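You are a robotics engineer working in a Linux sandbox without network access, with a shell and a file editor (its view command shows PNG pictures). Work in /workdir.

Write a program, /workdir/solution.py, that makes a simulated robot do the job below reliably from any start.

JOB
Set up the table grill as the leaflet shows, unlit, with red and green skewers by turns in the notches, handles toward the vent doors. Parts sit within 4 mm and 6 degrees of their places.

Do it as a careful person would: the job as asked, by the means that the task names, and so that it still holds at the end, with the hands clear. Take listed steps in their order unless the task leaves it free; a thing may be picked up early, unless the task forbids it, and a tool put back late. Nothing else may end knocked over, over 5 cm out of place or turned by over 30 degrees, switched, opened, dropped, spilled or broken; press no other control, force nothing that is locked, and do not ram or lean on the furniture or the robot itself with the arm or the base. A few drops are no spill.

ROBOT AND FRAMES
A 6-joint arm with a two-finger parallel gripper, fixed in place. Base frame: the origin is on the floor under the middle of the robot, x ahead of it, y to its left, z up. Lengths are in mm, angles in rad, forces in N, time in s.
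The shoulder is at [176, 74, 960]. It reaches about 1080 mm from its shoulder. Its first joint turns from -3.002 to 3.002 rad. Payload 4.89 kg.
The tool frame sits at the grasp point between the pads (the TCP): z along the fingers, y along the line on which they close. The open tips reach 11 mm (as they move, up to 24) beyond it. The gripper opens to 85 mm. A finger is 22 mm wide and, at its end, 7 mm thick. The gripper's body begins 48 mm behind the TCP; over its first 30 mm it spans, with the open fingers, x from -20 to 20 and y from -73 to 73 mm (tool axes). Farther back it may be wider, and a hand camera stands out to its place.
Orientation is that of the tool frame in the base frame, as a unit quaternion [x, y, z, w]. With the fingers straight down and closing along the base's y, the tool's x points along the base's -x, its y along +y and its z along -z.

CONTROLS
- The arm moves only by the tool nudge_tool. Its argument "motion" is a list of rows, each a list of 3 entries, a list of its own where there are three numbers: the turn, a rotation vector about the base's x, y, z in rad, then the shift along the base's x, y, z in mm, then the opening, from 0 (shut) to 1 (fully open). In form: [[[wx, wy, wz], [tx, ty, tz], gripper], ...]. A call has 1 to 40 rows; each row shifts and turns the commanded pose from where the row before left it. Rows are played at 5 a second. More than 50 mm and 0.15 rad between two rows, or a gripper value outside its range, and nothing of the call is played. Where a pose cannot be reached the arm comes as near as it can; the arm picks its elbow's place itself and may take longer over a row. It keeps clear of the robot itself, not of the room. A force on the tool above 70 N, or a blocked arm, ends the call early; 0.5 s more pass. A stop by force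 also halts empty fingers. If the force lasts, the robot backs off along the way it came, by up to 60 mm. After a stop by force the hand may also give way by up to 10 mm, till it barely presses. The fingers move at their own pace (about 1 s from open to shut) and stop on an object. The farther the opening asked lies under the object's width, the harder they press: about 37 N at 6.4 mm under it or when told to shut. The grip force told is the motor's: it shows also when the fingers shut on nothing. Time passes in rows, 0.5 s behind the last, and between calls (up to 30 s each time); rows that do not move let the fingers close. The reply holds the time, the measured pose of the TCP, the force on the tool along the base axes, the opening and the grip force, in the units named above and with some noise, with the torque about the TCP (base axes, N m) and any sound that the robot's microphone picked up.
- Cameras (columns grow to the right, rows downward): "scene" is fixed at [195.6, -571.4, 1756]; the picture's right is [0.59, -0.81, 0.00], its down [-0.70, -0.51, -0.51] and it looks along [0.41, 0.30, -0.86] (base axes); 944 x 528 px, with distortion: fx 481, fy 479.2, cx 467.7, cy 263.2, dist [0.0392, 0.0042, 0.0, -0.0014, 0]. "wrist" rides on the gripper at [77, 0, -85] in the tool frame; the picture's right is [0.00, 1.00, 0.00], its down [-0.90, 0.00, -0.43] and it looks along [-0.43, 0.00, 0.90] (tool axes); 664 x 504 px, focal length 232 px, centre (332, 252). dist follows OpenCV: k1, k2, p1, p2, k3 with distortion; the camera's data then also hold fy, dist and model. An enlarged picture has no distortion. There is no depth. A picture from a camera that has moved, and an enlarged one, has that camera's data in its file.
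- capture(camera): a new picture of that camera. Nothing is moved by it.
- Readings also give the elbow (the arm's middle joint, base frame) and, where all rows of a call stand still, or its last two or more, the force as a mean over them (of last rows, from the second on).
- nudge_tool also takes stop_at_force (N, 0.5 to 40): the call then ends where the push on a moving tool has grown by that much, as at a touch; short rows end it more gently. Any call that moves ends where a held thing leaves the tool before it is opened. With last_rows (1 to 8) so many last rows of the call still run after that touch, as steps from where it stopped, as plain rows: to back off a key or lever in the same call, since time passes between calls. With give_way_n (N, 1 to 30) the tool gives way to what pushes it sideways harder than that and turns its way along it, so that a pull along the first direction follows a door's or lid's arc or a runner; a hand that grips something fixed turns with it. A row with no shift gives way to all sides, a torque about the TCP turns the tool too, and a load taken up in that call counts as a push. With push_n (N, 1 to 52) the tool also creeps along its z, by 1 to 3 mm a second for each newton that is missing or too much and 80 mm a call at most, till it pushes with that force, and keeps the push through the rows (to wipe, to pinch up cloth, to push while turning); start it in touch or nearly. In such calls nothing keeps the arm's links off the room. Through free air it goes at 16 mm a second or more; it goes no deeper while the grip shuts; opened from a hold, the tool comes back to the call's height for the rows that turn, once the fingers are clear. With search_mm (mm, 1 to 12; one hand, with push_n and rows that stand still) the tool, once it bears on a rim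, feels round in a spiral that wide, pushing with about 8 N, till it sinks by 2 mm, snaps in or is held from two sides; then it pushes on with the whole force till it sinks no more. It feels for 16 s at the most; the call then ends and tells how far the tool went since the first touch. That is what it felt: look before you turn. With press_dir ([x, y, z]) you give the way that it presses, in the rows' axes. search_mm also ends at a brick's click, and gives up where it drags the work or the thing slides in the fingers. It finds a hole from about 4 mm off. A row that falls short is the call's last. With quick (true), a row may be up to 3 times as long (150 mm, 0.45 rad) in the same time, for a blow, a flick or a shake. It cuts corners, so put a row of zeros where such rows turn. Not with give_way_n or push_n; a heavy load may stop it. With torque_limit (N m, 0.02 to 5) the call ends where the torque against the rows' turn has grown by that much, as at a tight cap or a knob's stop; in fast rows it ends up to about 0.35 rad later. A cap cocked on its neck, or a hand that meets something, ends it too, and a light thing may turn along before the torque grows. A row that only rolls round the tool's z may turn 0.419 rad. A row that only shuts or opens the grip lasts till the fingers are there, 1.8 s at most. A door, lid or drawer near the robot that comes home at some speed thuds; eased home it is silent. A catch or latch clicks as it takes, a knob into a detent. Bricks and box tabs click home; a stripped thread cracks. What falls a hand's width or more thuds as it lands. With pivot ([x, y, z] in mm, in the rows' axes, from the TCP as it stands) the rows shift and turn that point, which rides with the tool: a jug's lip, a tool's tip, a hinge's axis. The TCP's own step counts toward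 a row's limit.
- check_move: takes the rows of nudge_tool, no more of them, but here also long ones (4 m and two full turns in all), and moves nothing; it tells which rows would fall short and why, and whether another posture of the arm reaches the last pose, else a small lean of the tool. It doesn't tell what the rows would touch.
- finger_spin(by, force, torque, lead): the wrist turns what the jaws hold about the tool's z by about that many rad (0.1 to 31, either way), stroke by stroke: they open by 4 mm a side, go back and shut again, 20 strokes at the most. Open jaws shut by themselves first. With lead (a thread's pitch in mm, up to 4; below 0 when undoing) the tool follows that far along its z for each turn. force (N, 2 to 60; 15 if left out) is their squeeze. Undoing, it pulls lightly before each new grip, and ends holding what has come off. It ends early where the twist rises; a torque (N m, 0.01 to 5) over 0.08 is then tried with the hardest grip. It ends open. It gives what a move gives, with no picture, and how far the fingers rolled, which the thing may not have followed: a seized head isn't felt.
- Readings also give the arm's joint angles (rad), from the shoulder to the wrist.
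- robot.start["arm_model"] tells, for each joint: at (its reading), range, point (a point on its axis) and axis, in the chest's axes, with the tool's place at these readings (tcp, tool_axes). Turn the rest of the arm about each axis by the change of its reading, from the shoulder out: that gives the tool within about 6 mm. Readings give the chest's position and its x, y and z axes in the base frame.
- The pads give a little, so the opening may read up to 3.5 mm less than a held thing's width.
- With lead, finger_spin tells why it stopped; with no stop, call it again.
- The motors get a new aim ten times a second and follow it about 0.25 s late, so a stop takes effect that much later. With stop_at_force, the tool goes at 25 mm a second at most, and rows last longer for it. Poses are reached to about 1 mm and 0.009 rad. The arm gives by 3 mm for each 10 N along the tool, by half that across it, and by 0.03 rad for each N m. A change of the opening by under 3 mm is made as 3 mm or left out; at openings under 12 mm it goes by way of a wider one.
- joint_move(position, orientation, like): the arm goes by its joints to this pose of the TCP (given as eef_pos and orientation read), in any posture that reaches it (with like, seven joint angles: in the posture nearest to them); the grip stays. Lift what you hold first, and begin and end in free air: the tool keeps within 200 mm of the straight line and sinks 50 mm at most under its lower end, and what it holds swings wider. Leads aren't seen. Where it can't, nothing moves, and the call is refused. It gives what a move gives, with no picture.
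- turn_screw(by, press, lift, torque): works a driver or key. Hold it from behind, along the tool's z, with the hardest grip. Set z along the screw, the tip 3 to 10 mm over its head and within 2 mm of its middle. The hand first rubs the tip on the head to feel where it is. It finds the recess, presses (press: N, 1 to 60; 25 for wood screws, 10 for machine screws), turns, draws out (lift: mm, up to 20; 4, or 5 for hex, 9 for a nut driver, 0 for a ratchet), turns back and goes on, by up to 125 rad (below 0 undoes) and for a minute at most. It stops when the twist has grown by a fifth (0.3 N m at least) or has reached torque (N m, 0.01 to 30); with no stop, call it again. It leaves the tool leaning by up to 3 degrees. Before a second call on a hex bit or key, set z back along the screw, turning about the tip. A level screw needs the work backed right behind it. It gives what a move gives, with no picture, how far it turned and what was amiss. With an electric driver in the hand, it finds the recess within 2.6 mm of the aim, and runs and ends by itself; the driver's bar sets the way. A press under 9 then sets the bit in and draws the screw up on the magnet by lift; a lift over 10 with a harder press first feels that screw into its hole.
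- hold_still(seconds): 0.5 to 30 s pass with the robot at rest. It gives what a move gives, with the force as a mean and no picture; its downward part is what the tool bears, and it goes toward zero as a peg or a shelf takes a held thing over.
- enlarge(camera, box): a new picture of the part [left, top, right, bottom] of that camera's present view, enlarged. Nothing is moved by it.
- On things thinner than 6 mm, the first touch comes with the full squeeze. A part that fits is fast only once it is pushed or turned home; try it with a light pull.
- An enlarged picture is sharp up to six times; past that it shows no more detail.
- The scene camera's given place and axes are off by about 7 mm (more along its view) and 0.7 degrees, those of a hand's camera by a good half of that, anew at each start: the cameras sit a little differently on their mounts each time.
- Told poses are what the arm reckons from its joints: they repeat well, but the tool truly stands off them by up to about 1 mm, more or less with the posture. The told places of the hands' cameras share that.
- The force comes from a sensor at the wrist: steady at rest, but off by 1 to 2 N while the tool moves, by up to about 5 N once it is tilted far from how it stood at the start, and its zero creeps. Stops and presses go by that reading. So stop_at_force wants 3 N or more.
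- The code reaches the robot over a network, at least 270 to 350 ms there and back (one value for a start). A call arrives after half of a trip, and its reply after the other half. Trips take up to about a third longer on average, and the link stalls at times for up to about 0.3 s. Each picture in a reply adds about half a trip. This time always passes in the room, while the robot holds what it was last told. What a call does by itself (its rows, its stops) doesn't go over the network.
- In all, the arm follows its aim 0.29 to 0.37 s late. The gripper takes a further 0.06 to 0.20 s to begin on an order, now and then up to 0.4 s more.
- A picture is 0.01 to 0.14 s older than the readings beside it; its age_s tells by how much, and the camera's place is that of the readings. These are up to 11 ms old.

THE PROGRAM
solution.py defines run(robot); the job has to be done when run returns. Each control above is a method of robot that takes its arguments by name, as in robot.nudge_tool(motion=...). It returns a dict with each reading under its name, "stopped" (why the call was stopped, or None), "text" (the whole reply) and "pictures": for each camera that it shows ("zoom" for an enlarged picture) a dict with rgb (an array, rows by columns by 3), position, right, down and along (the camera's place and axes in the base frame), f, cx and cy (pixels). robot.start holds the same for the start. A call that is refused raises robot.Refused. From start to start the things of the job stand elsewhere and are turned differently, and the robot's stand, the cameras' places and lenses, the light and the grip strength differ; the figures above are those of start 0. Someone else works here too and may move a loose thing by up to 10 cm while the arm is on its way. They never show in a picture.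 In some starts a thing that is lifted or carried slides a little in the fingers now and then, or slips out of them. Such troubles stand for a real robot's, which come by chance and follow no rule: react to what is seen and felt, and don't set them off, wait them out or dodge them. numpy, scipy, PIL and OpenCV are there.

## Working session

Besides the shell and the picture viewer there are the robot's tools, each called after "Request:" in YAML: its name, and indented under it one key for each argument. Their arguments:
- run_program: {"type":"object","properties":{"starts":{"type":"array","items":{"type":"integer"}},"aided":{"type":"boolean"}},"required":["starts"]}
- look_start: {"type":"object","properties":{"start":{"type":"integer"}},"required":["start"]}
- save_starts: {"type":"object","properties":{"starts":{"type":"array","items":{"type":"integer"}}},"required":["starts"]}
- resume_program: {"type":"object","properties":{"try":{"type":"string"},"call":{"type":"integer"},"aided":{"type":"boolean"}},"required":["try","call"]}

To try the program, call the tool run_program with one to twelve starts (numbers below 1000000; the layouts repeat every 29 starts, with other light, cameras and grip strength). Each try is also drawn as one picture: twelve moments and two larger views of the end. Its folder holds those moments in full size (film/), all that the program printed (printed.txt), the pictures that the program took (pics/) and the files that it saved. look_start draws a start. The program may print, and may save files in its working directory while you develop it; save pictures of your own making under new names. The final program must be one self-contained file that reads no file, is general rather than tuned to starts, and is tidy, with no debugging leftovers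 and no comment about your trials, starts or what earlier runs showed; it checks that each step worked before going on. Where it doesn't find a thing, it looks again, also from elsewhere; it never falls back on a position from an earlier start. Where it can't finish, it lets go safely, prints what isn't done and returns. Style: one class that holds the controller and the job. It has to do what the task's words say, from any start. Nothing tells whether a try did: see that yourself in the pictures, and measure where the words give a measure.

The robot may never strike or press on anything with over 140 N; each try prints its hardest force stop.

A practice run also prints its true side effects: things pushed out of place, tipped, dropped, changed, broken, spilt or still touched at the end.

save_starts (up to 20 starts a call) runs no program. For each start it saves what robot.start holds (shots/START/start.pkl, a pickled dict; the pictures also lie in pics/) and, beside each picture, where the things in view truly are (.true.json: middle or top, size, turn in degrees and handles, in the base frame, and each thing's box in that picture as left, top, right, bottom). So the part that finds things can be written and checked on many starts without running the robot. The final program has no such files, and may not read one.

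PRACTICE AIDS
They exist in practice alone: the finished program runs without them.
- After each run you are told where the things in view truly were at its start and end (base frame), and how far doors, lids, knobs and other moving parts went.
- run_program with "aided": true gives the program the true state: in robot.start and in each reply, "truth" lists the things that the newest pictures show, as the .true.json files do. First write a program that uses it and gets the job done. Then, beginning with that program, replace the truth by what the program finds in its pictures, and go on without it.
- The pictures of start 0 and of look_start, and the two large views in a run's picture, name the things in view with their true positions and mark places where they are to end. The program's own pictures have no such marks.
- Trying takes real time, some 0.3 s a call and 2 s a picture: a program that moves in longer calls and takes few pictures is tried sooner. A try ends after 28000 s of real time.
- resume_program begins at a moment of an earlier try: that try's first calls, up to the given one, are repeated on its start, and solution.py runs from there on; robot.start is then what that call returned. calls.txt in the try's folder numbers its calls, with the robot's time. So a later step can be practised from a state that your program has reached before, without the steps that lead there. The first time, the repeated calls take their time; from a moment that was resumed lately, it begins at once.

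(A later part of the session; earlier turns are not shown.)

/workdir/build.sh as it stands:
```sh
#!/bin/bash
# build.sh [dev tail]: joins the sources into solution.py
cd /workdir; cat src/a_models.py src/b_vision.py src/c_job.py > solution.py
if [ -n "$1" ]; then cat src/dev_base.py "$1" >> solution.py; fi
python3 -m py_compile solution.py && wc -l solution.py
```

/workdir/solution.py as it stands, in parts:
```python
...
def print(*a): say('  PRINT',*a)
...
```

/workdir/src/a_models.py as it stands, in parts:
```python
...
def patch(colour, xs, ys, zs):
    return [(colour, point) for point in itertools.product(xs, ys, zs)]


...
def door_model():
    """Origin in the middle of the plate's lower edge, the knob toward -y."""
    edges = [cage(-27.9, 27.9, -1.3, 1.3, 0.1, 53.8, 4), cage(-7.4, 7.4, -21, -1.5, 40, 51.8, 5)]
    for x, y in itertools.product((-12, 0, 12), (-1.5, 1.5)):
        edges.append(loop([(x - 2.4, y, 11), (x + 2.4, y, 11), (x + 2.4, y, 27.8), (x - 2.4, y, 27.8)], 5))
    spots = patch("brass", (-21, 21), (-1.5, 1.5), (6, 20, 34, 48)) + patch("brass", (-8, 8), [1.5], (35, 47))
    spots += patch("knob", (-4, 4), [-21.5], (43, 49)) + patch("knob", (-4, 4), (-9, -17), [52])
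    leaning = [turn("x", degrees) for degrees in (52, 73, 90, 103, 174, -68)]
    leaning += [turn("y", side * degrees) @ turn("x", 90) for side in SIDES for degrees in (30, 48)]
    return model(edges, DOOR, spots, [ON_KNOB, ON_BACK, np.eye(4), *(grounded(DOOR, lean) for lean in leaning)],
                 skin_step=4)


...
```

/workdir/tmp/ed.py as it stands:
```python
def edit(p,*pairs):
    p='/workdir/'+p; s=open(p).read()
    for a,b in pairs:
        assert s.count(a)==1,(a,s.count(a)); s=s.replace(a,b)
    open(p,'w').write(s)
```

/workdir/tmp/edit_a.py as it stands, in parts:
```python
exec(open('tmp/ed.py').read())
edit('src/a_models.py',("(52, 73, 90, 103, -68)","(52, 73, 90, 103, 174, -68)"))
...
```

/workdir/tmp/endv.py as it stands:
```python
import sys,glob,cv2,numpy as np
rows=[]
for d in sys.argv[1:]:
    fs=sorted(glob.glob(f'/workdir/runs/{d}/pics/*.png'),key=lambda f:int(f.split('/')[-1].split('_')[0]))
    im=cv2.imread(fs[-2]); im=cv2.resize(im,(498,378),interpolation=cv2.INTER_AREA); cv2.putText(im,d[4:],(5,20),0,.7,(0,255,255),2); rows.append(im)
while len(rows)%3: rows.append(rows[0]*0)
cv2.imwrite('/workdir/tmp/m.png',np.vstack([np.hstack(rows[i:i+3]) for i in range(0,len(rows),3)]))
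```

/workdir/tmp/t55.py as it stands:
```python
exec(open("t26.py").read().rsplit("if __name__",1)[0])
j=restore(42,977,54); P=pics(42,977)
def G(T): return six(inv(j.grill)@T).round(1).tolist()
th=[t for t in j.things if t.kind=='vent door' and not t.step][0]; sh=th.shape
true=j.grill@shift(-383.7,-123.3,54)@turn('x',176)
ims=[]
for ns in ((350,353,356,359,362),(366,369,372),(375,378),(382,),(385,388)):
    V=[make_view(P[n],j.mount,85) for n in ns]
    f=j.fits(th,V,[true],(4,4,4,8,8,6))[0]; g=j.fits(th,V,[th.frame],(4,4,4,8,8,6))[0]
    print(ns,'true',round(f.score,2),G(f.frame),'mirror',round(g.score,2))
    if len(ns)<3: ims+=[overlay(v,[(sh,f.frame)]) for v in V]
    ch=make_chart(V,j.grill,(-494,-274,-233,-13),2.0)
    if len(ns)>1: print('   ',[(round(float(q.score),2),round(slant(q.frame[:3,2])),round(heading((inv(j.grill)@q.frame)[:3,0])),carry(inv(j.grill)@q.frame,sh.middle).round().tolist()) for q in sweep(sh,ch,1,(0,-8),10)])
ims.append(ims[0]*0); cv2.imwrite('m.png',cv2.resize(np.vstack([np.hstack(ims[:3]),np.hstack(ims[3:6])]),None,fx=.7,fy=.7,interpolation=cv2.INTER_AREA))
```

```bash
cd /workdir; sed -n 431,831p src/c_job.py
```

```text
        options = []
        for index, grip in enumerate(grips):
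            tool = thing.frame @ grip.taken
            price = grip.cost + self.strain(tool, 80)
            price += sum(2 / (1 + max(apart(tool, other)) / 10) for other in self.failed)
            if price < np.inf:
                options += [(price + goal.cost + self.strain(goal.frame @ grip.held, goal.rise), index, goal)
                            for goal in goals]
        best = Record(cost=1e9, squeeze=0.0, grip=None)
        for price, index, goal in sorted(options, key=lambda option: option[0]):
            if price + 0.6 + 0.8 * best.squeeze > best.cost:
                break
            grip, way_in = grips[index], entry(index)
            for lift in goal.lifts if way_in.room > 1.2 else ():
                if price + 5 / way_in.room + 0.8 * best.squeeze > best.cost:
                    break
                release = raised(goal.frame @ grip.held, lift)
                way_out = self.leeway(release, grip.width, others, goal.margins, (0, 12, 35))
                squeeze = 5 / max(way_out.room, 1e-3) + 0.25 * lift
                cost = price + 5 / way_in.room + squeeze
                if way_out.room > 1.2 and cost < best.cost and goal.usable() and self.route(
                        thing.frame @ grip.taken, goal.frame @ grip.held, self.hold(thing, grip)):
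                    best = Record(cost=cost, squeeze=squeeze, thing=thing, grip=grip, goal=goal, lift=lift,
                                  entry=way_in, exit=way_out)
        return best if best.grip else None

    def hold(self, thing, grip, opening=None):
        return Record(thing=thing, grip=grip, frame=inv(grip.held), origin=thing.frame, opening=opening)

    def seating(self, thing, step, others, grips=None):
        """A plan that takes a thing to a step's seat, or None. With grips of its own it stays on the ground."""
        goals = [Record(frame=self.grill @ step.seat @ twin, rise=step.mouth + 30, lifts=(0,) if grips else step.lifts,
                        margins=(3, 2) if grips else step.margins, cost=0.0, usable=lambda: True)
                 for twin in thing.shape.twins if twin[2, 2] > 0.99]
        if grips:
            return self.plan(thing, grips, [min(goals, key=lambda goal: apart(goal.frame, thing.frame)[1])], others)
        others = [other for other in others if not (other.step and other.kind == step.kind == "log")]
        return self.plan(thing, GRIPS[thing.kind], goals, others)

    def staging(self, thing, step, others):
        """Plans that lay a thing on a free place from which it can be taken better. A door is turned on its back,
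        a skewer flat. An upturned rail is turned on its side, and from there stood on the front wall, jutting out."""
        shape, grips, around = thing.shape, GRIPS[thing.kind], range(0, 360, 30)
        standing = [other for other in others if other.kind != "mat"]
        spots = [self.grill @ shift(x, y) for x in (-340, -240, 240, 340) for y in (-120, -25, 70)]
        spots = [spot for spot in spots if self.gap(MODELS["glaze pot"], spot, standing) > 14]

        def offer(spots, yaws, rest, releases, checked=True):
            """Goals for each place: releases are (pose at which it is let go, cost)."""
            goals = []
            for spot in (spot @ turn("z", yaw) for spot in spots for yaw in yaws):
                landed = self.record(thing.kind, spot @ rest)
                if self.gap(shape, raised(landed.frame, 12), others) > 10:
                    usable = functools.cache(functools.partial(self.seating, landed, step, others))
                    goals += [Record(frame=spot @ release, landed=landed.frame, rise=60, lifts=(0,), margins=(5, 3, 2),
                                     cost=cost, usable=usable if checked else lambda: True)
                              for release, cost in releases]
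            return goals

        if thing.kind == "rail" and thing.frame[2, 2] < -0.7:
            goals = [goal for s in SIDES for goal in offer(
                spots, around, shape.rests[s], [(grounded(shape.bodies, turn("x", 138 * s)), 0)], checked=False)]
            return [self.plan(thing, UPTURNED_RAIL_GRIPS, goals, others)]
        if thing.kind == "rail" and thing.frame[2, 2] < 0.7:
            ledges = [self.grill @ shift(112 * s, -65.5, RIM) for s in SIDES]
            releases = [(shift(y=6 * s) @ turn("x", -19 * s) @ shift(y=-6 * s), 0) for s in SIDES]
            return [self.plan(thing, TOPPLED_RAIL_GRIPS, offer(ledges, (0, 180), np.eye(4), releases), others)]
        if "skewer" in thing.kind and abs(thing.frame[2, 0]) > 0.7:
            goals = offer(spots, around, shape.rests[0], [(shift(z=14) @ turn("y", 37 * s), 0) for s in SIDES])
            return [self.plan(thing, TOPPLED_SKEWER_GRIPS, goals, others)]
        if thing.kind != "vent door":
            goals = offer(spots, around, shape.rests[0], [(shape.rests[0], 0.5)])
            if thing.kind in ("ash pan", "fire grate"):
                goals += offer([raised(self.grill, RIM)], (90, -90), np.eye(4), [(np.eye(4), 0)])
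            return [self.plan(thing, grips, goals, others)]
        plans = []
        leaning = [(shift(0, -27, 0.8) @ turn("x", -lean), (50 - lean) / 15) for lean in (50, 40, 32, 25)]
        for axes, across in zip(QUARTERS, EDGE_GRIPS):
            level, _, rising = (thing.frame @ axes)[2, :3]
            if abs(level) < 0.62 and rising > -0.4:
                releases = [(release @ inv(axes), cost) for release, cost in [*leaning, (ON_BACK, 2)]]
                goals = offer(spots, around, ON_BACK @ inv(axes), releases)
                goals += offer(spots, (-30, 0, 30), ON_KNOB, [(ON_KNOB, 12)], checked=False)
                plans.append(self.plan(thing, across, goals, others))
        goals = offer(spots, around, ON_BACK, [*leaning, (ON_BACK, 0)])
        return [*plans, self.plan(thing, grips + SQUARE_KNOB_GRIPS, goals, others)]

    def shoving(self, thing, step, others):
        """A stroke of the fingers that moves a thing, on or toward the board, to where it can be taken; or None."""
        def outside(frame):
            mat = next(other for other in others if other.kind == "mat")
            return (np.abs(carry(inv(mat.frame) @ frame, thing.shape.middle)) - mat.shape.half)[:2].max()

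        strokes = []
        for stroke in sweeps(thing) if "skewer" in thing.kind else pushes(thing, self.grill[2, 3]):
            room = min(self.room(raised(tool, height), PUSHER, others)
                       for tool in stroke.path[::5] for height in ASCENT)
            space = self.gap(thing.shape, raised(stroke.landed, 5), others)
            if room > 1.5 and space > 2 and outside(stroke.landed) < max(12, outside(thing.frame)):
                stroke.cost += self.strain(stroke.path[0], 80) + self.strain(stroke.path[-1], 80) + 5 / room + 2 / space
                strokes += [stroke] if stroke.cost < np.inf else []
        for stroke in sorted(strokes, key=lambda stroke: stroke.cost)[:30]:
            landed = self.record(thing.kind, stroke.landed)
            plans = [self.seating(landed, step, others)]
            if thing.kind == "vent door":
                plans += self.staging(landed, step, others)
            if any(plan and plan.entry.room > 3 for plan in plans):
                return stroke
        return None

    # ------------------------------------------------------------ handling

    def confirm(self, thing):
        """Checks from where the hand is that a thing still lies as it did."""
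        if self.opening < FULL_OPENING:
            self.set_jaws(FULL_OPENING)
        view = self.photo(carry(thing.frame, thing.shape.corners))
        fit = self.fits(thing, [view], [thing.frame], (2.5, 2.5, 0.5, 0.5, 0.5, 2.5))[0]
        if fit.score < 0.3 or offset(thing.shape, fit.frame, thing.frame)[0] > 5:
            raise RuntimeError(f"the {thing.kind} has moved")
        if thing.kind != "vent door":
            thing.frame = fit.frame

    def descend(self, goal, opening, feel=0.0):
        """Brings the empty fingers straight down to a pose, by touch."""
        self.set_jaws(opening)
        self.settle(raised(goal, 42), 1.0)
        self.lower((self.tool[2, 3] - goal[2, 3], 5), (feel, 1))
        if self.tool[2, 3] > goal[2, 3] + 2.5 or self.squeeze > 1.2 + feel:
            raise RuntimeError("the fingers touched something on their way down")

    def pick(self, thing, plan):
        """Takes a thing and lifts it a little. Food is held just firmly enough."""
        grip = plan.grip
        self.failed.append(thing.frame @ grip.taken)
        self.hover(thing.frame @ grip.taken)
        thing.sure = False
        self.confirm(thing)
        self.descend(thing.frame @ grip.taken, plan.entry.opening, grip.feel)
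        self.set_jaws(grip.width - (0.8 if grip.gentle else 4))
        while grip.gentle and self.squeeze < 4.2 and self.opening > grip.width - 3:
            self.set_jaws(self.opening - 0.3)
        if not grip.gentle and self.squeeze > 3:
            self.set_jaws(0)
        if not -5 < self.width - grip.width < 2.5 or self.squeeze < 2:
            self.set_jaws(plan.entry.opening)
            raise RuntimeError(f"the fingers didn't get the {thing.kind}")
        self.failed.pop()
        self.things, self.held = self.others(thing), self.hold(thing, grip, plan.entry.opening)
        self.move(raised(self.tool, 25), pace=9)
        self.draw_in()

    def draw_in(self):
        """Brings the held thing away from the table's front edge, at the least height at which the way is clear."""
        held = self.held
        _, y, z = carry(inv(self.grill) @ self.tool @ held.frame, held.thing.shape.middle)
        for height in range(0, 50, 8) if y < SAFE_LINE - 10 and z < SKIM else ():
            path = [shift(*step * self.grill[:3, 1]) @ raised(self.tool, height)
                    for step in np.linspace(0, SAFE_LINE - y, 9)]
            if all(min(self.room(tool, held.grip.width, self.things),
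                       self.gap(held.thing.shape, tool @ held.frame, self.things)) > 7 for tool in path):
                return self.move(path[0], path[-1], pace=20)

    def regard(self, *also):
        """Sees how the thing sits in the fingers, unless they hide it, in a picture that also shows these points."""
        held = self.held
        view = self.photo(np.vstack([carry(self.tool @ held.frame, held.thing.shape.corners), *also]))
        if not held.grip.gentle:
            pads = view.tool @ shift(z=tip_reach(held.grip.width) - 6)
            pads = pads @ turn("y", np.degrees(np.arctan2(-pads[2, 0], -pads[2, 2])))
            spread = (0.6 if held.thing.kind == "log" else 2, 0.3, 2, 0.5, 3, 0.5)
            for swings, least in (((0, -3, 3, -9, 9, -16, 16), 0.45), ((0, -9, 9, -23, 23, -30, 30, -37, 37), 0.25)):
                starts = [pads @ shift(*slide) @ turn("y", degrees) @ inv(pads) @ view.tool @ held.frame
                          for slide in ((0, 0, 0), (0, 0, 5), (-5, 0, 0), (5, 0, 0)) for degrees in swings]
                fit = self.fits(held.thing, [view], starts, spread, pads)[0]
                if fit.score > least:
                    held.frame = inv(view.tool) @ fit.frame
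                    break
        return view

    def aim(self, seat):
        """Where the grill stands as seen from over a seat, with a thing in the hand."""
        views = [self.regard(carry(seat, block(-70, 70, -40, 40, 0, 30)))]
        if views[0].f > 1.2 * self.lens.f:
            views.append(self.photo(carry(self.grill, MODELS["grill"].corners)))
        covers = [(self.held.thing.shape.solid, views[0].tool @ self.held.frame, -1.0), *self.covers()]
        grill = self.sight_grill(views, covers)
        self.grill_moved = agreement(MODELS["grill"], grill, views, covers) < 0.3
        if self.grill_moved:
            raise RuntimeError("the grill isn't where it was")
        return grill

    def insert(self, step, plan):
        """Brings the held thing over its seat, aims by sight and lowers it by touch."""
        local = inv(self.grill) @ plan.goal.frame
        aside = pose(place=self.grill[:3, 1] * step.standoff)
        self.travel(aside @ plan.goal.frame @ inv(self.held.frame), step.mouth + 14)
        for dx, dy in NUDGES:
            for _ in range(3):
                seat = self.aim(plan.goal.frame) @ shift(dx, dy) @ local
                goal = seat @ inv(self.held.frame)
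                above = raised(aside @ goal, step.mouth + 6)
                mm, degrees = apart(self.tool, above)
                self.move(above, pace=20)
                if mm < 3 and degrees < 1 or not step.tight:
                    break
            self.settle(raised(goal, step.mouth + 3), 0.35 if step.tight else 0.6, self.held.frame[:3, 3])
            lowest = (seat @ plan.grip.held)[2, 3] + plan.lift if plan.lift else -np.inf
            end, home = max(goal[2, 3] - 2, lowest), max(goal[2, 3], lowest) + 2.5
            depth = self.tool[2, 3] - end
            first = min(depth, 7) if step.tight else 0
            last = min(depth - first, 5)
            self.lower((first, 1.5), (depth - first - last, 5), (last, 1.5), force=5)
            if step.tight and home <= self.tool[2, 3] < goal[2, 3] + step.mouth - 3:
                self.lower((self.tool[2, 3] - end, 1.5), force=13)
            if self.tool[2, 3] < home:
                return
            self.move(raised(goal, step.mouth + 6), pace=10)
        raise RuntimeError(f"the {step.kind} doesn't go in")

    def set_down(self, frame):
        """Lays the held thing down by touch. A rail must bear on its edge before it is let go."""
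        self.travel(frame @ inv(self.held.frame), 30)
        self.regard()
        self.settle(raised(frame @ inv(self.held.frame), 25), 0.8)
        self.lower((19, 4), (11 if self.held.thing.kind == "rail" else 6, 1.5), force=4)

    def release(self, opening, square=False):
        """Opens the fingers, squares up the thing with a second pinch if asked, and takes them up and away."""
        thing, width = self.held.thing, self.held.grip.width
        thing.frame, thing.sure, self.held = self.tool @ self.held.frame, False, None
        self.things.append(thing)
        self.set_jaws(opening)
        if square:
            self.set_jaws(width - 8)
            self.set_jaws(opening)
        self.retreat(level="skewer" in thing.kind)

    def retreat(self, level=False):
        """Takes the opened fingers up and away; one that lies under the thing is first drawn out."""
        if self.squeeze > 0.6:
            self.set_jaws(self.opening + 3)
        if abs(self.tool[2, 1]) > 0.55:
            self.move(shift(*-28 * self.tool[:3, 2] * (1, 1, 0 if level else 1)) @ self.tool, pace=5)
        self.lower((-18, 5))
        self.move(raised(self.tool, max(45, self.grill[2, 3] + RIM + 30 - self.tool[2, 3])), pace=20)
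        self.set_jaws(FULL_OPENING)

    # ------------------------------------------------------------ the steps

    def place(self, thing, step, plan):
        self.pick(thing, plan)
        self.insert(step, plan)
        self.release(plan.exit.opening, square=step.kind == "log")
        self.seated(thing, step, [self.photo(carry(thing.frame, 1.5 * thing.shape.corners))])

    def lay_ready(self, thing, plan):
        self.pick(thing, plan)
        self.set_down(plan.goal.frame)
        self.release(plan.exit.opening)
        thing.frame = plan.goal.landed

    def slide(self, thing, plan):
        """Nips a thing that lies near its seat and slides it there."""
        thing.sure = False
        self.hover(thing.frame @ plan.grip.taken)
        self.descend(thing.frame @ plan.grip.taken, plan.entry.opening)
        self.set_jaws(plan.grip.width - 5)
        for _ in range(3):
            if not self.play(self.rows([plan.goal.frame @ plan.grip.held] * 2, 1.5), stop_at_force=15):
                break
        self.set_jaws(plan.exit.opening)
        self.retreat()
        thing.frame = plan.goal.frame

    def shove(self, thing, stroke):
        thing.sure = False
        self.hover(stroke.path[0])
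        self.descend(stroke.path[0], PUSHER)
        self.play(self.rows(stroke.path[1:], 5), stop_at_force=6)
        back = min(stroke.path[:-1], key=lambda tool: abs(apart(tool, self.tool)[0] - 10))
        self.move(raised(back, 1), raised(back, 60), pace=20)
        thing.frame = stroke.landed

    def candidates(self, step, within=np.inf):
        """The loose parts for a step that are so near to its seat, the nearest first."""
        def away(thing):
            return norm(carry(thing.frame, thing.shape.middle) - carry(self.grill @ step.seat, thing.shape.middle))
        return sorted((thing for thing in self.things
                       if thing.kind == step.kind and not thing.step and away(thing) < within), key=away)

    def install(self, step):
        """One go at a step: its part ends in the seat, or ready for the next go."""
        self.recover()
        if self.missing()[step.kind]:
            self.survey()
        for hideout in HIDEOUTS:
            if self.missing()[step.kind]:
                self.attempt(self.search, step.kind, hideout)
        astray = self.candidates(step, 18)
        loose = astray[:1] or self.candidates(step)
        if not loose:
            raise RuntimeError(f"found no {step.kind}")
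        if astray and self.seated(loose[0], step, self.locate(loose[0]), 3.0):
            return
        for thing in loose:
            if not thing.sure:
                self.locate(thing)
            plan = self.seating(thing, step, self.others(thing))
            if plan:
                return self.place(thing, step, plan)
            if step.kind == "log" and abs(thing.frame[2, 3] - (self.grill @ step.seat)[2, 3]) < 4:
                plan = self.seating(thing, step, self.others(thing), LOG_NIPS)
                if plan:
                    return self.slide(thing, plan)
        plans = [plan for thing in loose for plan in self.staging(thing, step, self.others(thing)) if plan]
        if plans:
            plan = min(plans, key=lambda plan: plan.cost)
            return self.lay_ready(plan.thing, plan)
        for thing in loose:
            thing.sure = False
            if carry(inv(self.grill) @ thing.frame, thing.shape.corners)[:, 2].min() < 10:
                self.locate(thing)
                stroke = self.shoving(thing, step, self.others(thing))
                thing.sure = False
                if stroke:
                    return self.shove(thing, stroke)
        raise RuntimeError(f"found no way to take the {step.kind}")

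    def recover(self):
        """Lays a held thing back where it was taken, and measures the grill anew if it has moved."""
        if self.held:
            opening = self.held.opening
            self.set_down(self.held.origin)
            self.release(opening)
        if self.grill_moved:
            if not self.measure_grill(carry(self.grill, (0, 0, RIM))):
                raise RuntimeError("didn't find the grill again")
            self.grill_moved = False

    def done(self, step):
        return any(thing.step is step for thing in self.things)

    def complete(self, steps):
        """Does the steps in their order; tells whether all are done. Every fourth go seeks its part afresh.
        A part that stays a little off is noted."""
        for step in steps:
            self.barred = []
            for go in range(GOES):
                self.side = (0, 0, -30, 30)[go % 4]
                if not self.done(step):
                    if go and not go % 4 and not self.candidates(step, 18):
                        self.things = self.others(*self.candidates(step))
                    self.attempt(self.install, step)
            if not self.done(step):
                if self.held or not self.candidates(step, 6):
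                    return False
                self.candidates(step)[0].step = step
                self.doubts.append(step)
        return True

    def review(self, steps, outlooks):
        """Looks again at the parts of these steps; those that have left their seats count as loose."""
        views = self.look_round(self.grill, outlooks)
        for thing in self.parts():
            if any(thing.step is step for step in steps):
                self.seated(thing, thing.step, views, 3.3)

    def withdraw(self):
        """Lets go of a held thing where it finds a hold, and takes the hand up and clear."""
        if self.held:
            opening = self.held.opening
            self.lower((self.tool[2, 3] - self.grill[2, 3], 5))
            self.release(opening)
        self.move(raised(self.tool, max(0.0, self.headroom(carry(self.tool, hand_model(85).corners)))))

    def attempt(self, action, *arguments):
        """Runs an action and reports a setback."""
        try:
            action(*arguments)
        except (RuntimeError, self.robot.Refused) as setback:
            print(f"Setback: {setback}")

    def build(self):
        self.find_grill()
        if self.complete(BASE + FUEL):
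            self.attempt(self.review, FUEL, ((-70, 14, 230), (70, 14, 230)))
            if self.complete(FUEL + TRIM):
                self.attempt(self.review, TRIM, ((70, 25, 270), (0, 50, 250), (-70, 25, 270)))
                self.complete(TRIM)

    def work(self):
        for action in (self.build, self.recover, self.withdraw):
            self.attempt(action)
        left = [step.kind for step in STEPS if not self.done(step) or any(step is doubt for doubt in self.doubts)]
        print("Not in place: " + ", ".join(left) if left else "The grill is set up.")


def run(robot):
    GrillJob(robot).work()
```

```bash
cd /workdir; ./build.sh tmp/e2.py; cd tmp; OMP_NUM_THREADS=1 python3 t55.py
```

```text
1807 solution.py
(350, 353, 356, 359, 362) true 0.21 [-383.5, -123.4, 54.2, 177.6, -0.5, -1.2] mirror 0.19
    [(0.38, 174, 0, [-384.0, -117.0, 26.0]), (0.35, 174, 0, [-386.0, -119.0, 18.0]), (0.33, 174, 0, [-374.0, -135.0, 18.0]), (0.31, 174, 0, [-374.0, -135.0, 26.0]), (0.31, 174, 6, [-382.0, -135.0, 18.0]), (0.31, 174, 0, [-366.0, -135.0, 26.0]), (0.3, 0, -179, [-366.0, -129.0, 19.0]), (0.29, 0, -179, [-362.0, -129.0, 27.0]), (0.29, 0, -179, [-384.0, -113.0, 27.0]), (0.29, 174, 6, [-382.0, -135.0, 26.0])]
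(366, 369, 372) true 0.43 [-383.7, -123.3, 53.8, 178.0, -1.4, -0.1] mirror 0.45
    [(0.61, 174, -179, [-384.0, -131.0, 26.0]), (0.51, 0, 0, [-382.0, -133.0, 27.0]), (0.51, 174, -179, [-384.0, -123.0, 18.0]), (0.49, 174, 0, [-384.0, -115.0, 26.0]), (0.45, 174, 170, [-386.0, -129.0, 26.0]), (0.44, 0, 0, [-384.0, -127.0, 19.0]), (0.43, 0, -179, [-384.0, -111.0, 27.0]), (0.41, 174, 0, [-386.0, -109.0, 18.0]), (0.39, 90, -89, [-384.0, -127.0, 15.0]), (0.39, 174, 170, [-386.0, -125.0, 18.0])]
(375, 378) true 0.39 [-383.7, -123.3, 54.2, 177.5, -0.8, 0.2] mirror 0.47
    [(0.55, 174, -179, [-384.0, -131.0, 26.0]), (0.51, 0, -4, [-384.0, -133.0, 27.0]), (0.51, 174, 0, [-384.0, -115.0, 26.0]), (0.43, 0, 175, [-384.0, -113.0, 27.0]), (0.42, 0, 6, [-382.0, -133.0, 19.0]), (0.41, 174, 0, [-384.0, -113.0, 18.0]), (0.4, 0, -174, [-386.0, -113.0, 27.0]), (0.4, 174, -174, [-382.0, -131.0, 18.0]), (0.4, 174, -179, [-370.0, -131.0, 26.0]), (0.39, 90, -89, [-384.0, -117.0, 15.0])]
(382,) true 0.37 [-383.9, -122.8, 53.5, 176.8, -0.7, 0.3] mirror 0.25
(385, 388) true 0.39 [-383.9, -123.2, 53.9, 177.3, -0.8, 0.2] mirror 0.4
    [(0.58, 174, -179, [-384.0, -131.0, 26.0]), (0.51, 0, -4, [-386.0, -133.0, 27.0]), (0.49, 174, 0, [-384.0, -115.0, 26.0]), (0.44, 174, 0, [-384.0, -113.0, 18.0]), (0.43, 0, 175, [-384.0, -113.0, 27.0]), (0.42, 0, 6, [-382.0, -133.0, 19.0]), (0.42, 174, -179, [-370.0, -131.0, 26.0]), (0.42, 174, -179, [-384.0, -127.0, 18.0]), (0.41, 174, -179, [-396.0, -131.0, 26.0]), (0.4, 0, -174, [-386.0, -113.0, 27.0])]
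```

```bash
cd /workdir; cp -r src tmp/src_pre_knob; cat > tmp/e.py <<'EOF'
exec(open('tmp/ed.py').read())
edit('src/a_models.py',('''patch("knob", (-4, 4), (-9, -17), [52])''','''patch("knob", (-4, 4), (-9, -17), (39.7, 52))'''))
EOF
python3 tmp/e.py; ./build.sh tmp/e2.py; cd tmp; OMP_NUM_THREADS=1 python3 t55.py
```

```text
1807 solution.py
(350, 353, 356, 359, 362) true 0.29 [-383.5, -123.4, 54.2, 177.6, -0.5, -1.2] mirror 0.2
    [(0.44, 174, 0, [-384.0, -117.0, 26.0]), (0.4, 174, 0, [-386.0, -119.0, 18.0]), (0.34, 174, 6, [-364.0, -133.0, 26.0]), (0.33, 174, 0, [-372.0, -135.0, 18.0]), (0.32, 174, -4, [-380.0, -133.0, 18.0]), (0.32, 174, 0, [-374.0, -135.0, 26.0]), (0.32, 174, -15, [-386.0, -121.0, 26.0]), (0.3, 174, 11, [-384.0, -115.0, 26.0]), (0.3, 0, -179, [-366.0, -129.0, 19.0]), (0.3, 174, -15, [-390.0, -119.0, 18.0])]
(366, 369, 372) true 0.43 [-383.7, -123.3, 53.8, 178.0, -1.4, -0.1] mirror 0.44
    [(0.63, 174, -179, [-384.0, -131.0, 26.0]), (0.51, 0, 0, [-382.0, -133.0, 27.0]), (0.5, 174, -179, [-384.0, -123.0, 18.0]), (0.46, 174, 0, [-384.0, -115.0, 26.0]), (0.44, 0, 0, [-384.0, -127.0, 19.0]), (0.43, 174, 170, [-386.0, -129.0, 26.0]), (0.43, 0, -179, [-384.0, -111.0, 27.0]), (0.38, 174, 0, [-386.0, -109.0, 18.0]), (0.38, 90, -89, [-384.0, -127.0, 15.0]), (0.38, 174, 170, [-386.0, -127.0, 18.0])]
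(375, 378) true 0.43 [-383.7, -123.3, 54.2, 177.5, -0.8, 0.2] mirror 0.45
    [(0.53, 174, -179, [-384.0, -131.0, 26.0]), (0.52, 174, 0, [-384.0, -115.0, 26.0]), (0.51, 0, -4, [-384.0, -133.0, 27.0]), (0.43, 0, 175, [-384.0, -113.0, 27.0]), (0.42, 174, 0, [-384.0, -113.0, 18.0]), (0.42, 0, 6, [-382.0, -133.0, 19.0]), (0.42, 174, -174, [-382.0, -129.0, 18.0]), (0.4, 174, -179, [-370.0, -131.0, 26.0]), (0.4, 0, -174, [-386.0, -113.0, 27.0]), (0.39, 174, 175, [-386.0, -129.0, 18.0])]
(382,) true 0.44 [-383.9, -122.8, 53.5, 176.8, -0.7, 0.3] mirror 0.24
(385, 388) true 0.44 [-383.9, -123.2, 53.9, 177.3, -0.8, 0.2] mirror 0.41
    [(0.56, 174, -179, [-384.0, -131.0, 26.0]), (0.51, 0, -4, [-386.0, -133.0, 27.0]), (0.51, 174, 0, [-384.0, -115.0, 26.0]), (0.46, 174, 0, [-384.0, -113.0, 18.0]), (0.43, 0, 175, [-384.0, -113.0, 27.0]), (0.43, 174, -179, [-370.0, -131.0, 26.0]), (0.42, 0, 6, [-382.0, -133.0, 19.0]), (0.42, 174, -174, [-382.0, -129.0, 18.0]), (0.41, 174, 175, [-386.0, -129.0, 18.0]), (0.4, 0, -174, [-386.0, -113.0, 27.0])]
```

View /workdir/tmp/m.png

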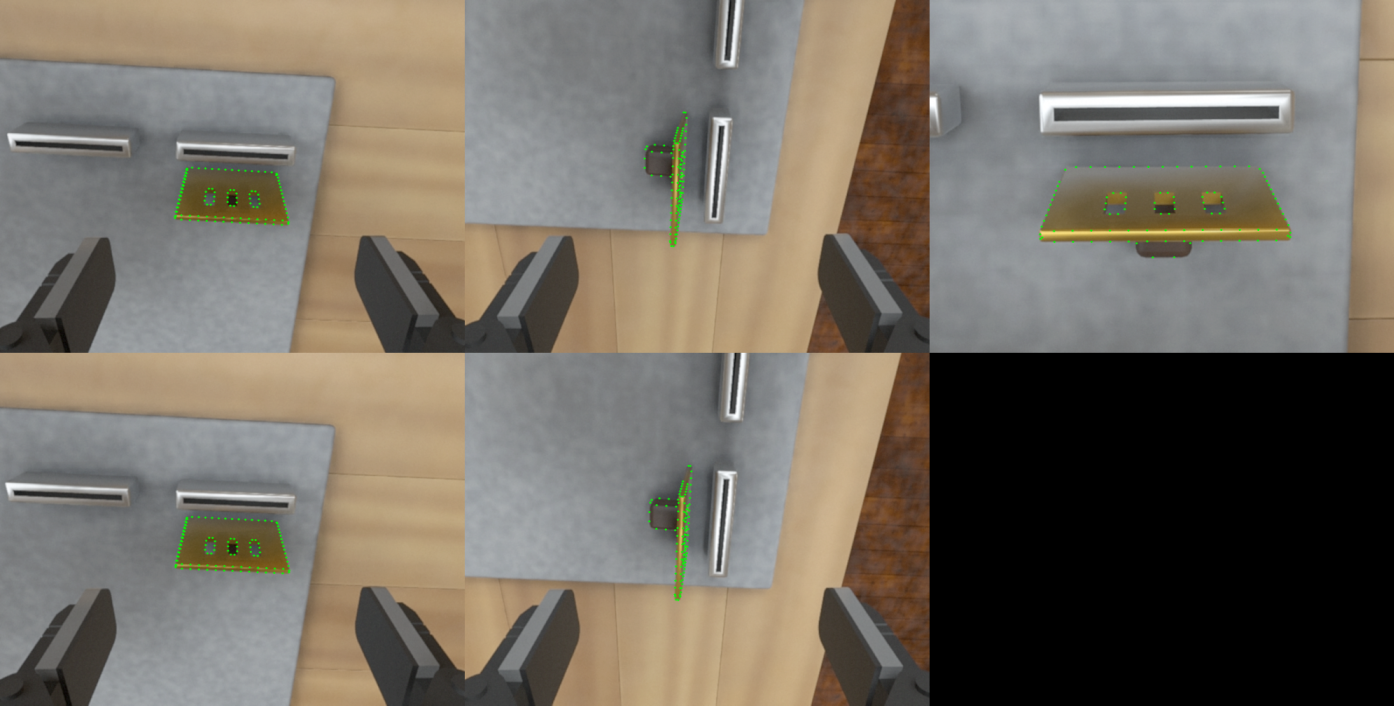

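```bash
cd /workdir; ./build.sh tmp/e2.py; OMP_NUM_THREADS=1 timeout 550 python3 tmp/mock.py 16 0 7 | tail -5; ./build.sh; awk 'length>120' solution.py | wc -l; ls runs/041_start613; python3 tmp/endv.py 041_start613 041_start734 041_start856 041_start1091
```

```text
1807 solution.py
0 done 17 sim 815 cpu 34
7 done 17 sim 872 cpu 43
1692 solution.py
0
calls.txt
film
film.png
pics
printed.txt
solution.py
```

View /workdir/tmp/m.png

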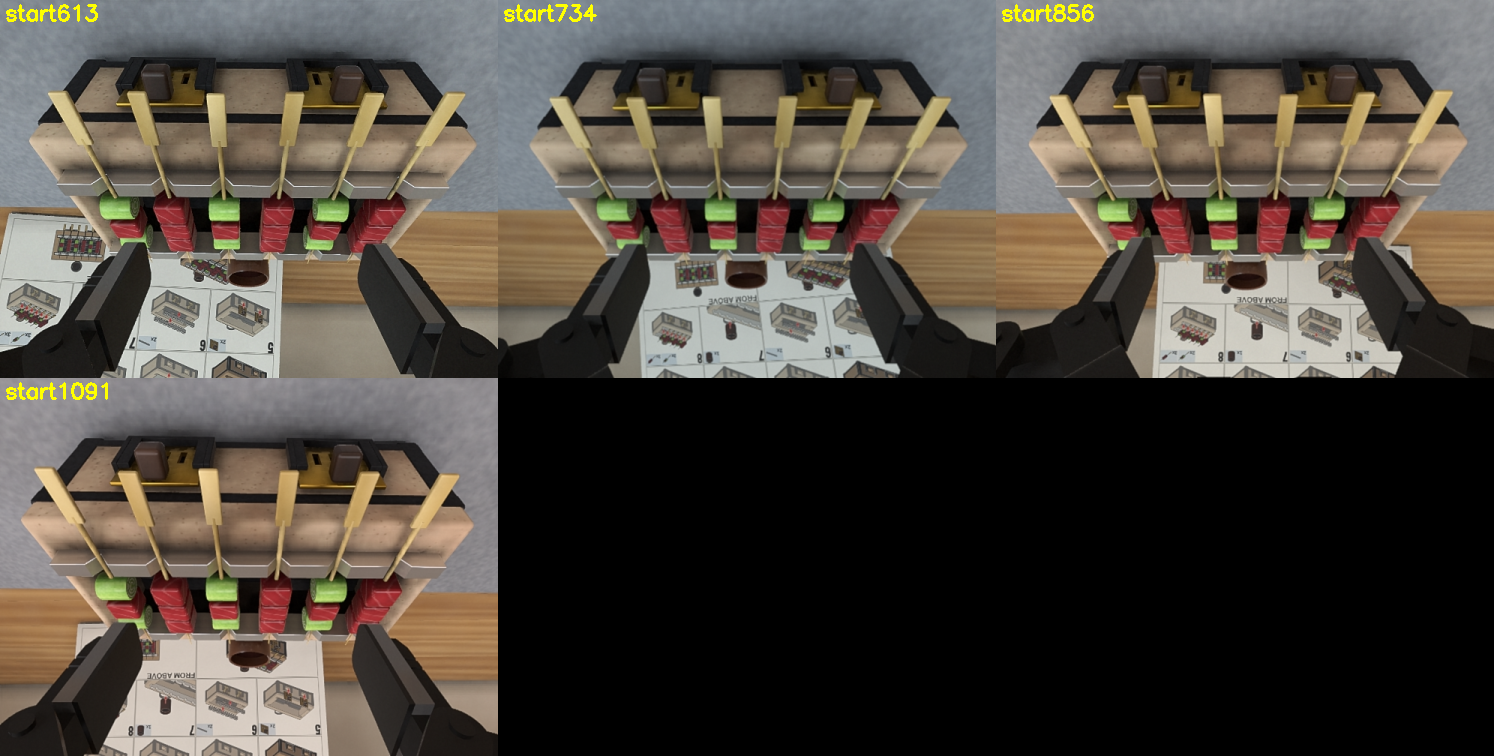

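```bash
cd /workdir; cp solution.py tmp/clean_r043.py; rm -rf src_r043; cp -r src src_r043; python3 -c "print([(n,n%29) for n in (1325,1416,1502,1633,1748,1859)])"
```

```text
[(1325, 20), (1416, 24), (1502, 23), (1633, 9), (1748, 8), (1859, 3)]
```

Request:
run_program:
  starts: [1325,1416,1502,1633,1748,1859]

```text
start 1325: the program ran to its end; ended at 1225 s after 628 calls; force stops 0; side effects: none; picture: runs/043_start1325/film.png
truly, at the start (base frame, mm): table grill middle [587.0, -345.0, 803.0], turned -135.0 degrees; ash pan middle [937.0, -66.0, 759.0], turned 144.0 degrees; fire grate middle [820.0, -210.0, 759.0], turned -54.0 degrees; glaze pot middle [579.0, -91.0, 774.0], turned 22.0 degrees; charcoal log middle [333.0, -373.0, 761.0], turned 156.0 degrees; charcoal log middle [288.0, -418.0, 761.0], turned 156.0 degrees; charcoal log middle [243.0, -463.0, 761.0], turned 156.0 degrees; charcoal log middle [197.0, -509.0, 761.0], turned 156.0 degrees; vent door middle [733.0, 54.0, 775.0], turned -135.0 degrees; vent door middle [669.0, -9.0, 775.0], turned -135.0 degrees; notched rail middle [374.0, -230.0, 751.0], turned 45.0 degrees; notched rail middle [480.0, -237.0, 759.0], turned -135.0 degrees; tuna skewer middle [472.0, -477.0, 758.0], turned -135.0 degrees; leek skewer middle [370.0, -579.0, 758.0], turned -135.0 degrees; tuna skewer middle [438.0, -511.0, 758.0], turned -135.0 degrees; leek skewer middle [336.0, -613.0, 758.0], turned -135.0 degrees
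truly, at the end (base frame, mm): table grill middle [587.0, -345.0, 803.0], turned -135.0 degrees; ash pan middle [569.0, -328.0, 787.0], turned 45.0 degrees; fire grate middle [570.0, -328.0, 809.0], turned -135.0 degrees; glaze pot middle [647.0, -404.0, 840.0], turned 10.0 degrees; charcoal log middle [625.0, -300.0, 816.0], turned 144.0 degrees; charcoal log middle [542.0, -384.0, 816.0], turned 144.0 degrees; charcoal log middle [597.0, -272.0, 816.0], turned 144.0 degrees; charcoal log middle [514.0, -355.0, 816.0], turned 144.0 degrees; vent door middle [463.0, -306.0, 800.0], turned -135.0 degrees; vent door middle [549.0, -221.0, 800.0], turned -135.0 degrees; notched rail middle [536.0, -294.0, 859.0], turned 45.0 degrees; notched rail middle [602.0, -361.0, 859.0], turned -135.0 degrees; tuna skewer middle [515.0, -353.0, 864.0], turned -136.0 degrees; leek skewer middle [595.0, -272.0, 864.0], turned -136.0 degrees; tuna skewer middle [622.0, -245.0, 864.0], turned -136.0 degrees; leek skewer middle [541.0, -325.0, 864.0], turned -136.0 degrees
Setback: the ash pan slipped out of the fingers
Setback: the fingers didn't get the ash pan
The grill is set up.

start 1416: the program ran to its end; ended at 1155 s after 578 calls; force stops 0; side effects: none; picture: runs/043_start1416/film.png
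truly, at the start (base frame, mm): table grill middle [505.0, -336.0, 803.0], turned -135.0 degrees; ash pan middle [771.0, 25.0, 759.0], turned -150.0 degrees; fire grate middle [676.0, -167.0, 759.0], turned -45.0 degrees; glaze pot middle [499.0, -87.0, 774.0], turned -98.0 degrees; charcoal log middle [251.0, -364.0, 761.0], turned -114.0 degrees; charcoal log middle [206.0, -409.0, 761.0], turned -114.0 degrees; charcoal log middle [160.0, -454.0, 761.0], turned -114.0 degrees; charcoal log middle [115.0, -499.0, 761.0], turned -114.0 degrees; vent door middle [632.0, 100.0, 750.0], turned -1.0 degrees; vent door middle [558.0, -16.0, 761.0], turned -98.0 degrees; notched rail middle [369.0, -199.0, 759.0], turned -135.0 degrees; notched rail middle [398.0, -228.0, 759.0], turned -135.0 degrees; tuna skewer middle [390.0, -468.0, 758.0], turned -135.0 degrees; leek skewer middle [288.0, -569.0, 758.0], turned -135.0 degrees; tuna skewer middle [356.0, -502.0, 758.0], turned -135.0 degrees; leek skewer middle [254.0, -603.0, 758.0], turned -135.0 degrees
truly, at the end (base frame, mm): table grill middle [505.0, -336.0, 803.0], turned -135.0 degrees; ash pan middle [488.0, -319.0, 787.0], turned -135.0 degrees; fire grate middle [488.0, -318.0, 809.0], turned -135.0 degrees; glaze pot middle [563.0, -395.0, 840.0], turned -115.0 degrees; charcoal log middle [543.0, -293.0, 816.0], turned 133.0 degrees; charcoal log middle [461.0, -374.0, 816.0], turned 133.0 degrees; charcoal log middle [515.0, -264.0, 816.0], turned 133.0 degrees; charcoal log middle [432.0, -345.0, 816.0], turned 133.0 degrees; vent door middle [466.0, -212.0, 800.0], turned -135.0 degrees; vent door middle [381.0, -297.0, 800.0], turned -135.0 degrees; notched rail middle [455.0, -286.0, 859.0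], turned -135.0 degrees; notched rail middle [521.0, -351.0, 859.0], turned -135.0 degrees; tuna skewer middle [432.0, -344.0, 864.0], turned -135.0 degrees; leek skewer middle [513.0, -263.0, 864.0], turned -135.0 degrees; tuna skewer middle [539.0, -236.0, 864.0], turned -135.0 degrees; leek skewer middle [459.0, -316.0, 864.0], turned -135.0 degrees
The grill is set up.

start 1502: the program ran to its end; ended at 1109 s after 597 calls; force stops 0; side effects: none; picture: runs/043_start1502/film.png
truly, at the start (base frame, mm): table grill middle [758.0, 121.0, 803.0], turned -88.0 degrees; ash pan middle [796.0, 535.0, 759.0], turned 174.0 degrees; fire grate middle [751.0, 361.0, 759.0], turned 2.0 degrees; glaze pot middle [563.0, 338.0, 774.0], turned 5.0 degrees; charcoal log middle [604.0, -83.0, 761.0], turned -124.0 degrees; charcoal log middle [606.0, -147.0, 761.0], turned -124.0 degrees; charcoal log middle [608.0, -211.0, 761.0], turned -124.0 degrees; charcoal log middle [610.0, -275.0, 761.0], turned -124.0 degrees; vent door middle [567.0, 501.0, 775.0], turned -88.0 degrees; vent door middle [569.0, 411.0, 775.0], turned -88.0 degrees; notched rail middle [565.0, 116.0, 759.0], turned -88.0 degrees; notched rail middle [605.0, 117.0, 759.0], turned -88.0 degrees; tuna skewer middle [775.0, -53.0, 758.0], turned -88.0 degrees; leek skewer middle [780.0, -197.0, 758.0], turned -88.0 degrees; tuna skewer middle [777.0, -101.0, 758.0], turned -88.0 degrees; leek skewer middle [781.0, -245.0, 758.0], turned -88.0 degrees
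truly, at the end (base frame, mm): table grill middle [758.0, 121.0, 803.0], turned -88.0 degrees; ash pan middle [733.0, 120.0, 787.0], turned 92.0 degrees; fire grate middle [734.0, 120.0, 809.0], turned -88.0 degrees; glaze pot middle [841.0, 124.0, 840.0], turned -21.0 degrees; charcoal log middle [752.0, 179.0, 816.0], turned -173.0 degrees; charcoal log middle [755.0, 62.0, 816.0], turned -173.0 degrees; charcoal log middle [711.0, 179.0, 816.0], turned -173.0 degrees; charcoal log middle [715.0, 62.0, 816.0], turned -173.0 degrees; vent door middle [645.0, 57.0, 800.0], turned -88.0 degrees; vent door middle [641.0, 178.0, 800.0], turned -88.0 degrees; notched rail middle [686.0, 119.0, 859.0], turned -88.0 degrees; notched rail middle [779.0, 122.0, 859.0], turned -88.0 degrees; tuna skewer middle [714.0, 63.0, 864.0], turned -88.0 degrees; leek skewer middle [710.0, 177.0, 864.0], turned -88.0 degrees; tuna skewer middle [708.0, 215.0, 864.0], turned -88.0 degrees; leek skewer middle [712.0, 101.0, 864.0], turned -88.0 degrees
Setback: the fingers touched something on their way down
Setback: the green skewer slipped out of the fingers
The grill is set up.

start 1633: the program ran to its end; ended at 1566 s after 732 calls; force stops 0; side effects: none; picture: runs/043_start1633/film.png
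truly, at the start (base frame, mm): table grill middle [721.0, -410.0, 803.0], turned -135.0 degrees; ash pan middle [1024.0, -92.0, 759.0], turned -1.0 degrees; fire grate middle [891.0, -240.0, 759.0], turned -45.0 degrees; glaze pot middle [781.0, -132.0, 774.0], turned -30.0 degrees; charcoal log middle [467.0, -438.0, 761.0], turned -151.0 degrees; charcoal log middle [421.0, -484.0, 761.0], turned -151.0 degrees; charcoal log middle [376.0, -529.0, 761.0], turned -151.0 degrees; charcoal log middle [331.0, -574.0, 761.0], turned -151.0 degrees; vent door middle [902.0, 48.0, 750.0], turned -93.0 degrees; vent door middle [811.0, -38.0, 753.0], turned -14.0 degrees; notched rail middle [585.0, -274.0, 759.0], turned -135.0 degrees; notched rail middle [613.0, -302.0, 759.0], turned -135.0 degrees; tuna skewer middle [606.0, -542.0, 758.0], turned -135.0 degrees; leek skewer middle [504.0, -644.0, 758.0], turned -135.0 degrees; tuna skewer middle [572.0, -576.0, 758.0], turned -135.0 degrees; leek skewer middle [470.0, -678.0, 758.0], turned -135.0 degrees
truly, at the end (base frame, mm): table grill middle [721.0, -410.0, 803.0], turned -135.0 degrees; fire grate middle [703.0, -392.0, 809.0], turned -135.0 degrees; glaze pot middle [780.0, -469.0, 840.0], turned -111.0 degrees; charcoal log middle [759.0, -366.0, 816.0], turned 133.0 degrees; charcoal log middle [676.0, -448.0, 816.0], turned 133.0 degrees; charcoal log middle [730.0, -337.0, 816.0], turned 133.0 degrees; charcoal log middle [648.0, -420.0, 816.0], turned 133.0 degrees; vent door middle [681.0, -287.0, 800.0], turned -135.0 degrees; vent door middle [597.0, -371.0, 801.0], turned -135.0 degrees; notched rail middle [508.0, -448.0, 754.0], turned -69.0 degrees; notched rail middle [736.0, -425.0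, 859.0], turned -135.0 degrees; tuna skewer middle [627.0, -538.0, 758.0], turned -114.0 degrees; leek skewer middle [729.0, -337.0, 862.0], turned -135.0 degrees; tuna skewer middle [755.0, -310.0, 862.0], turned -135.0 degrees; leek skewer middle [675.0, -391.0, 862.0], turned -135.0 degrees; tuna skewer middle [701.0, -364.0, 862.0], turned -135.0 degrees
Setback: found no way to take the red skewer
Setback: found no way to take the red skewer
Setback: the fingers touched something on their way down
Setback: the fingers touched something on their way down
Setback: the fingers touched something on their way down
Setback: the fingers touched something on their way down
Setback: the fingers touched something on their way down
Setback: the fingers touched something on their way down
Setback: the fingers touched something on their way down
Setback: the fingers touched something on their way down
Not in place: red skewer, green skewer

start 1748: the program ran to its end; ended at 1299 s after 653 calls; force stops 0; side effects: none; picture: runs/043_start1748/film.png
truly, at the start (base frame, mm): table grill middle [410.0, 650.0, 803.0], turned -45.0 degrees; ash pan middle [147.0, 981.0, 759.0], turned 59.0 degrees; fire grate middle [240.0, 820.0, 759.0], turned 45.0 degrees; glaze pot middle [147.0, 642.0, 774.0], turned -54.0 degrees; charcoal log middle [438.0, 396.0, 761.0], turned -94.0 degrees; charcoal log middle [484.0, 351.0, 761.0], turned -94.0 degrees; charcoal log middle [529.0, 305.0, 761.0], turned -94.0 degrees; charcoal log middle [574.0, 260.0, 761.0], turned -94.0 degrees; vent door middle [-39.0, 866.0, 745.0], turned 27.0 degrees; vent door middle [-5.0, 754.0, 751.0], turned 73.0 degrees; notched rail middle [274.0, 514.0, 759.0],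 turned -45.0 degrees; notched rail middle [302.0, 542.0, 759.0], turned -45.0 degrees; tuna skewer middle [542.0, 535.0, 758.0], turned -45.0 degrees; leek skewer middle [644.0, 433.0, 758.0], turned -45.0 degrees; tuna skewer middle [576.0, 501.0, 758.0], turned -45.0 degrees; leek skewer middle [678.0, 399.0, 758.0], turned -45.0 degrees
truly, at the end (base frame, mm): table grill middle [410.0, 650.0, 803.0], turned -45.0 degrees; ash pan middle [392.0, 632.0, 787.0], turned -45.0 degrees; fire grate middle [393.0, 633.0, 809.0], turned -45.0 degrees; glaze pot middle [468.0, 709.0, 840.0], turned -66.0 degrees; charcoal log middle [365.0, 689.0, 816.0], turned -153.0 degrees; charcoal log middle [449.0, 606.0, 816.0], turned -153.0 degrees; charcoal log middle [338.0, 660.0, 816.0], turned -153.0 degrees; charcoal log middle [420.0, 577.0, 816.0], turned -153.0 degrees; vent door middle [286.0, 611.0, 800.0], turned -45.0 degrees; vent door middle [371.0, 526.0, 800.0], turned -45.0 degrees; notched rail middle [359.0, 599.0, 859.0], turned -45.0 degrees; notched rail middle [425.0, 666.0, 859.0], turned -45.0 degrees; tuna skewer middle [419.0, 578.0, 864.0], turned -45.0 degrees; leek skewer middle [337.0, 657.0, 864.0], turned -45.0 degrees; tuna skewer middle [309.0, 683.0, 864.0], turned -45.0 degrees; leek skewer middle [391.0, 603.0, 864.0], turned -45.0 degrees
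Setback: the fingers didn't get the log
Setback: the green skewer slipped out of the fingers
The grill is set up.

start 1859: the program ran to its end; ended at 1066 s after 554 calls; force stops 0; side effects: none; picture: runs/043_start1859/film.png
truly, at the start (base frame, mm): table grill middle [580.0, -339.0, 803.0], turned -135.0 degrees; ash pan middle [922.0, -66.0, 759.0], turned -117.0 degrees; fire grate middle [750.0, -170.0, 759.0], turned -45.0 degrees; glaze pot middle [608.0, -78.0, 774.0], turned -135.0 degrees; charcoal log middle [325.0, -368.0, 761.0], turned -174.0 degrees; charcoal log middle [280.0, -413.0, 761.0], turned -174.0 degrees; charcoal log middle [235.0, -458.0, 761.0], turned -174.0 degrees; charcoal log middle [190.0, -503.0, 761.0], turned -174.0 degrees; vent door middle [724.0, 61.0, 775.0], turned -135.0 degrees; vent door middle [661.0, -3.0, 775.0], turned -135.0 degrees; notched rail middle [443.0, -203.0, 759.0], turned -135.0 degrees; notched rail middle [472.0, -231.0, 759.0], turned -135.0 degrees; tuna skewer middle [465.0, -471.0, 758.0], turned -135.0 degrees; leek skewer middle [363.0, -573.0, 758.0], turned -135.0 degrees; tuna skewer middle [431.0, -505.0, 758.0], turned -135.0 degrees; leek skewer middle [329.0, -607.0, 758.0], turned -135.0 degrees
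truly, at the end (base frame, mm): table grill middle [580.0, -339.0, 803.0], turned -135.0 degrees; ash pan middle [562.0, -323.0, 787.0], turned -135.0 degrees; fire grate middle [562.0, -322.0, 809.0], turned -135.0 degrees; glaze pot middle [639.0, -398.0, 840.0], turned -147.0 degrees; charcoal log middle [618.0, -296.0, 816.0], turned 163.0 degrees; charcoal log middle [534.0, -375.0, 816.0], turned 163.0 degrees; charcoal log middle [589.0, -267.0, 816.0], turned 163.0 degrees; charcoal log middle [507.0, -349.0, 816.0], turned 163.0 degrees; vent door middle [456.0, -300.0, 801.0], turned -135.0 degrees; vent door middle [541.0, -215.0, 801.0], turned -135.0 degrees; notched rail middle [529.0, -289.0, 859.0], turned -135.0 degrees; notched rail middle [595.0, -354.0, 859.0], turned -135.0 degrees; tuna skewer middle [507.0, -347.0, 864.0], turned -135.0 degrees; leek skewer middle [587.0, -266.0, 864.0], turned -135.0 degrees; tuna skewer middle [614.0, -239.0, 864.0], turned -135.0 degrees; leek skewer middle [533.0, -320.0, 864.0], turned -135.0 degrees
Setback: the fingers touched something on their way down
The grill is set up.
```

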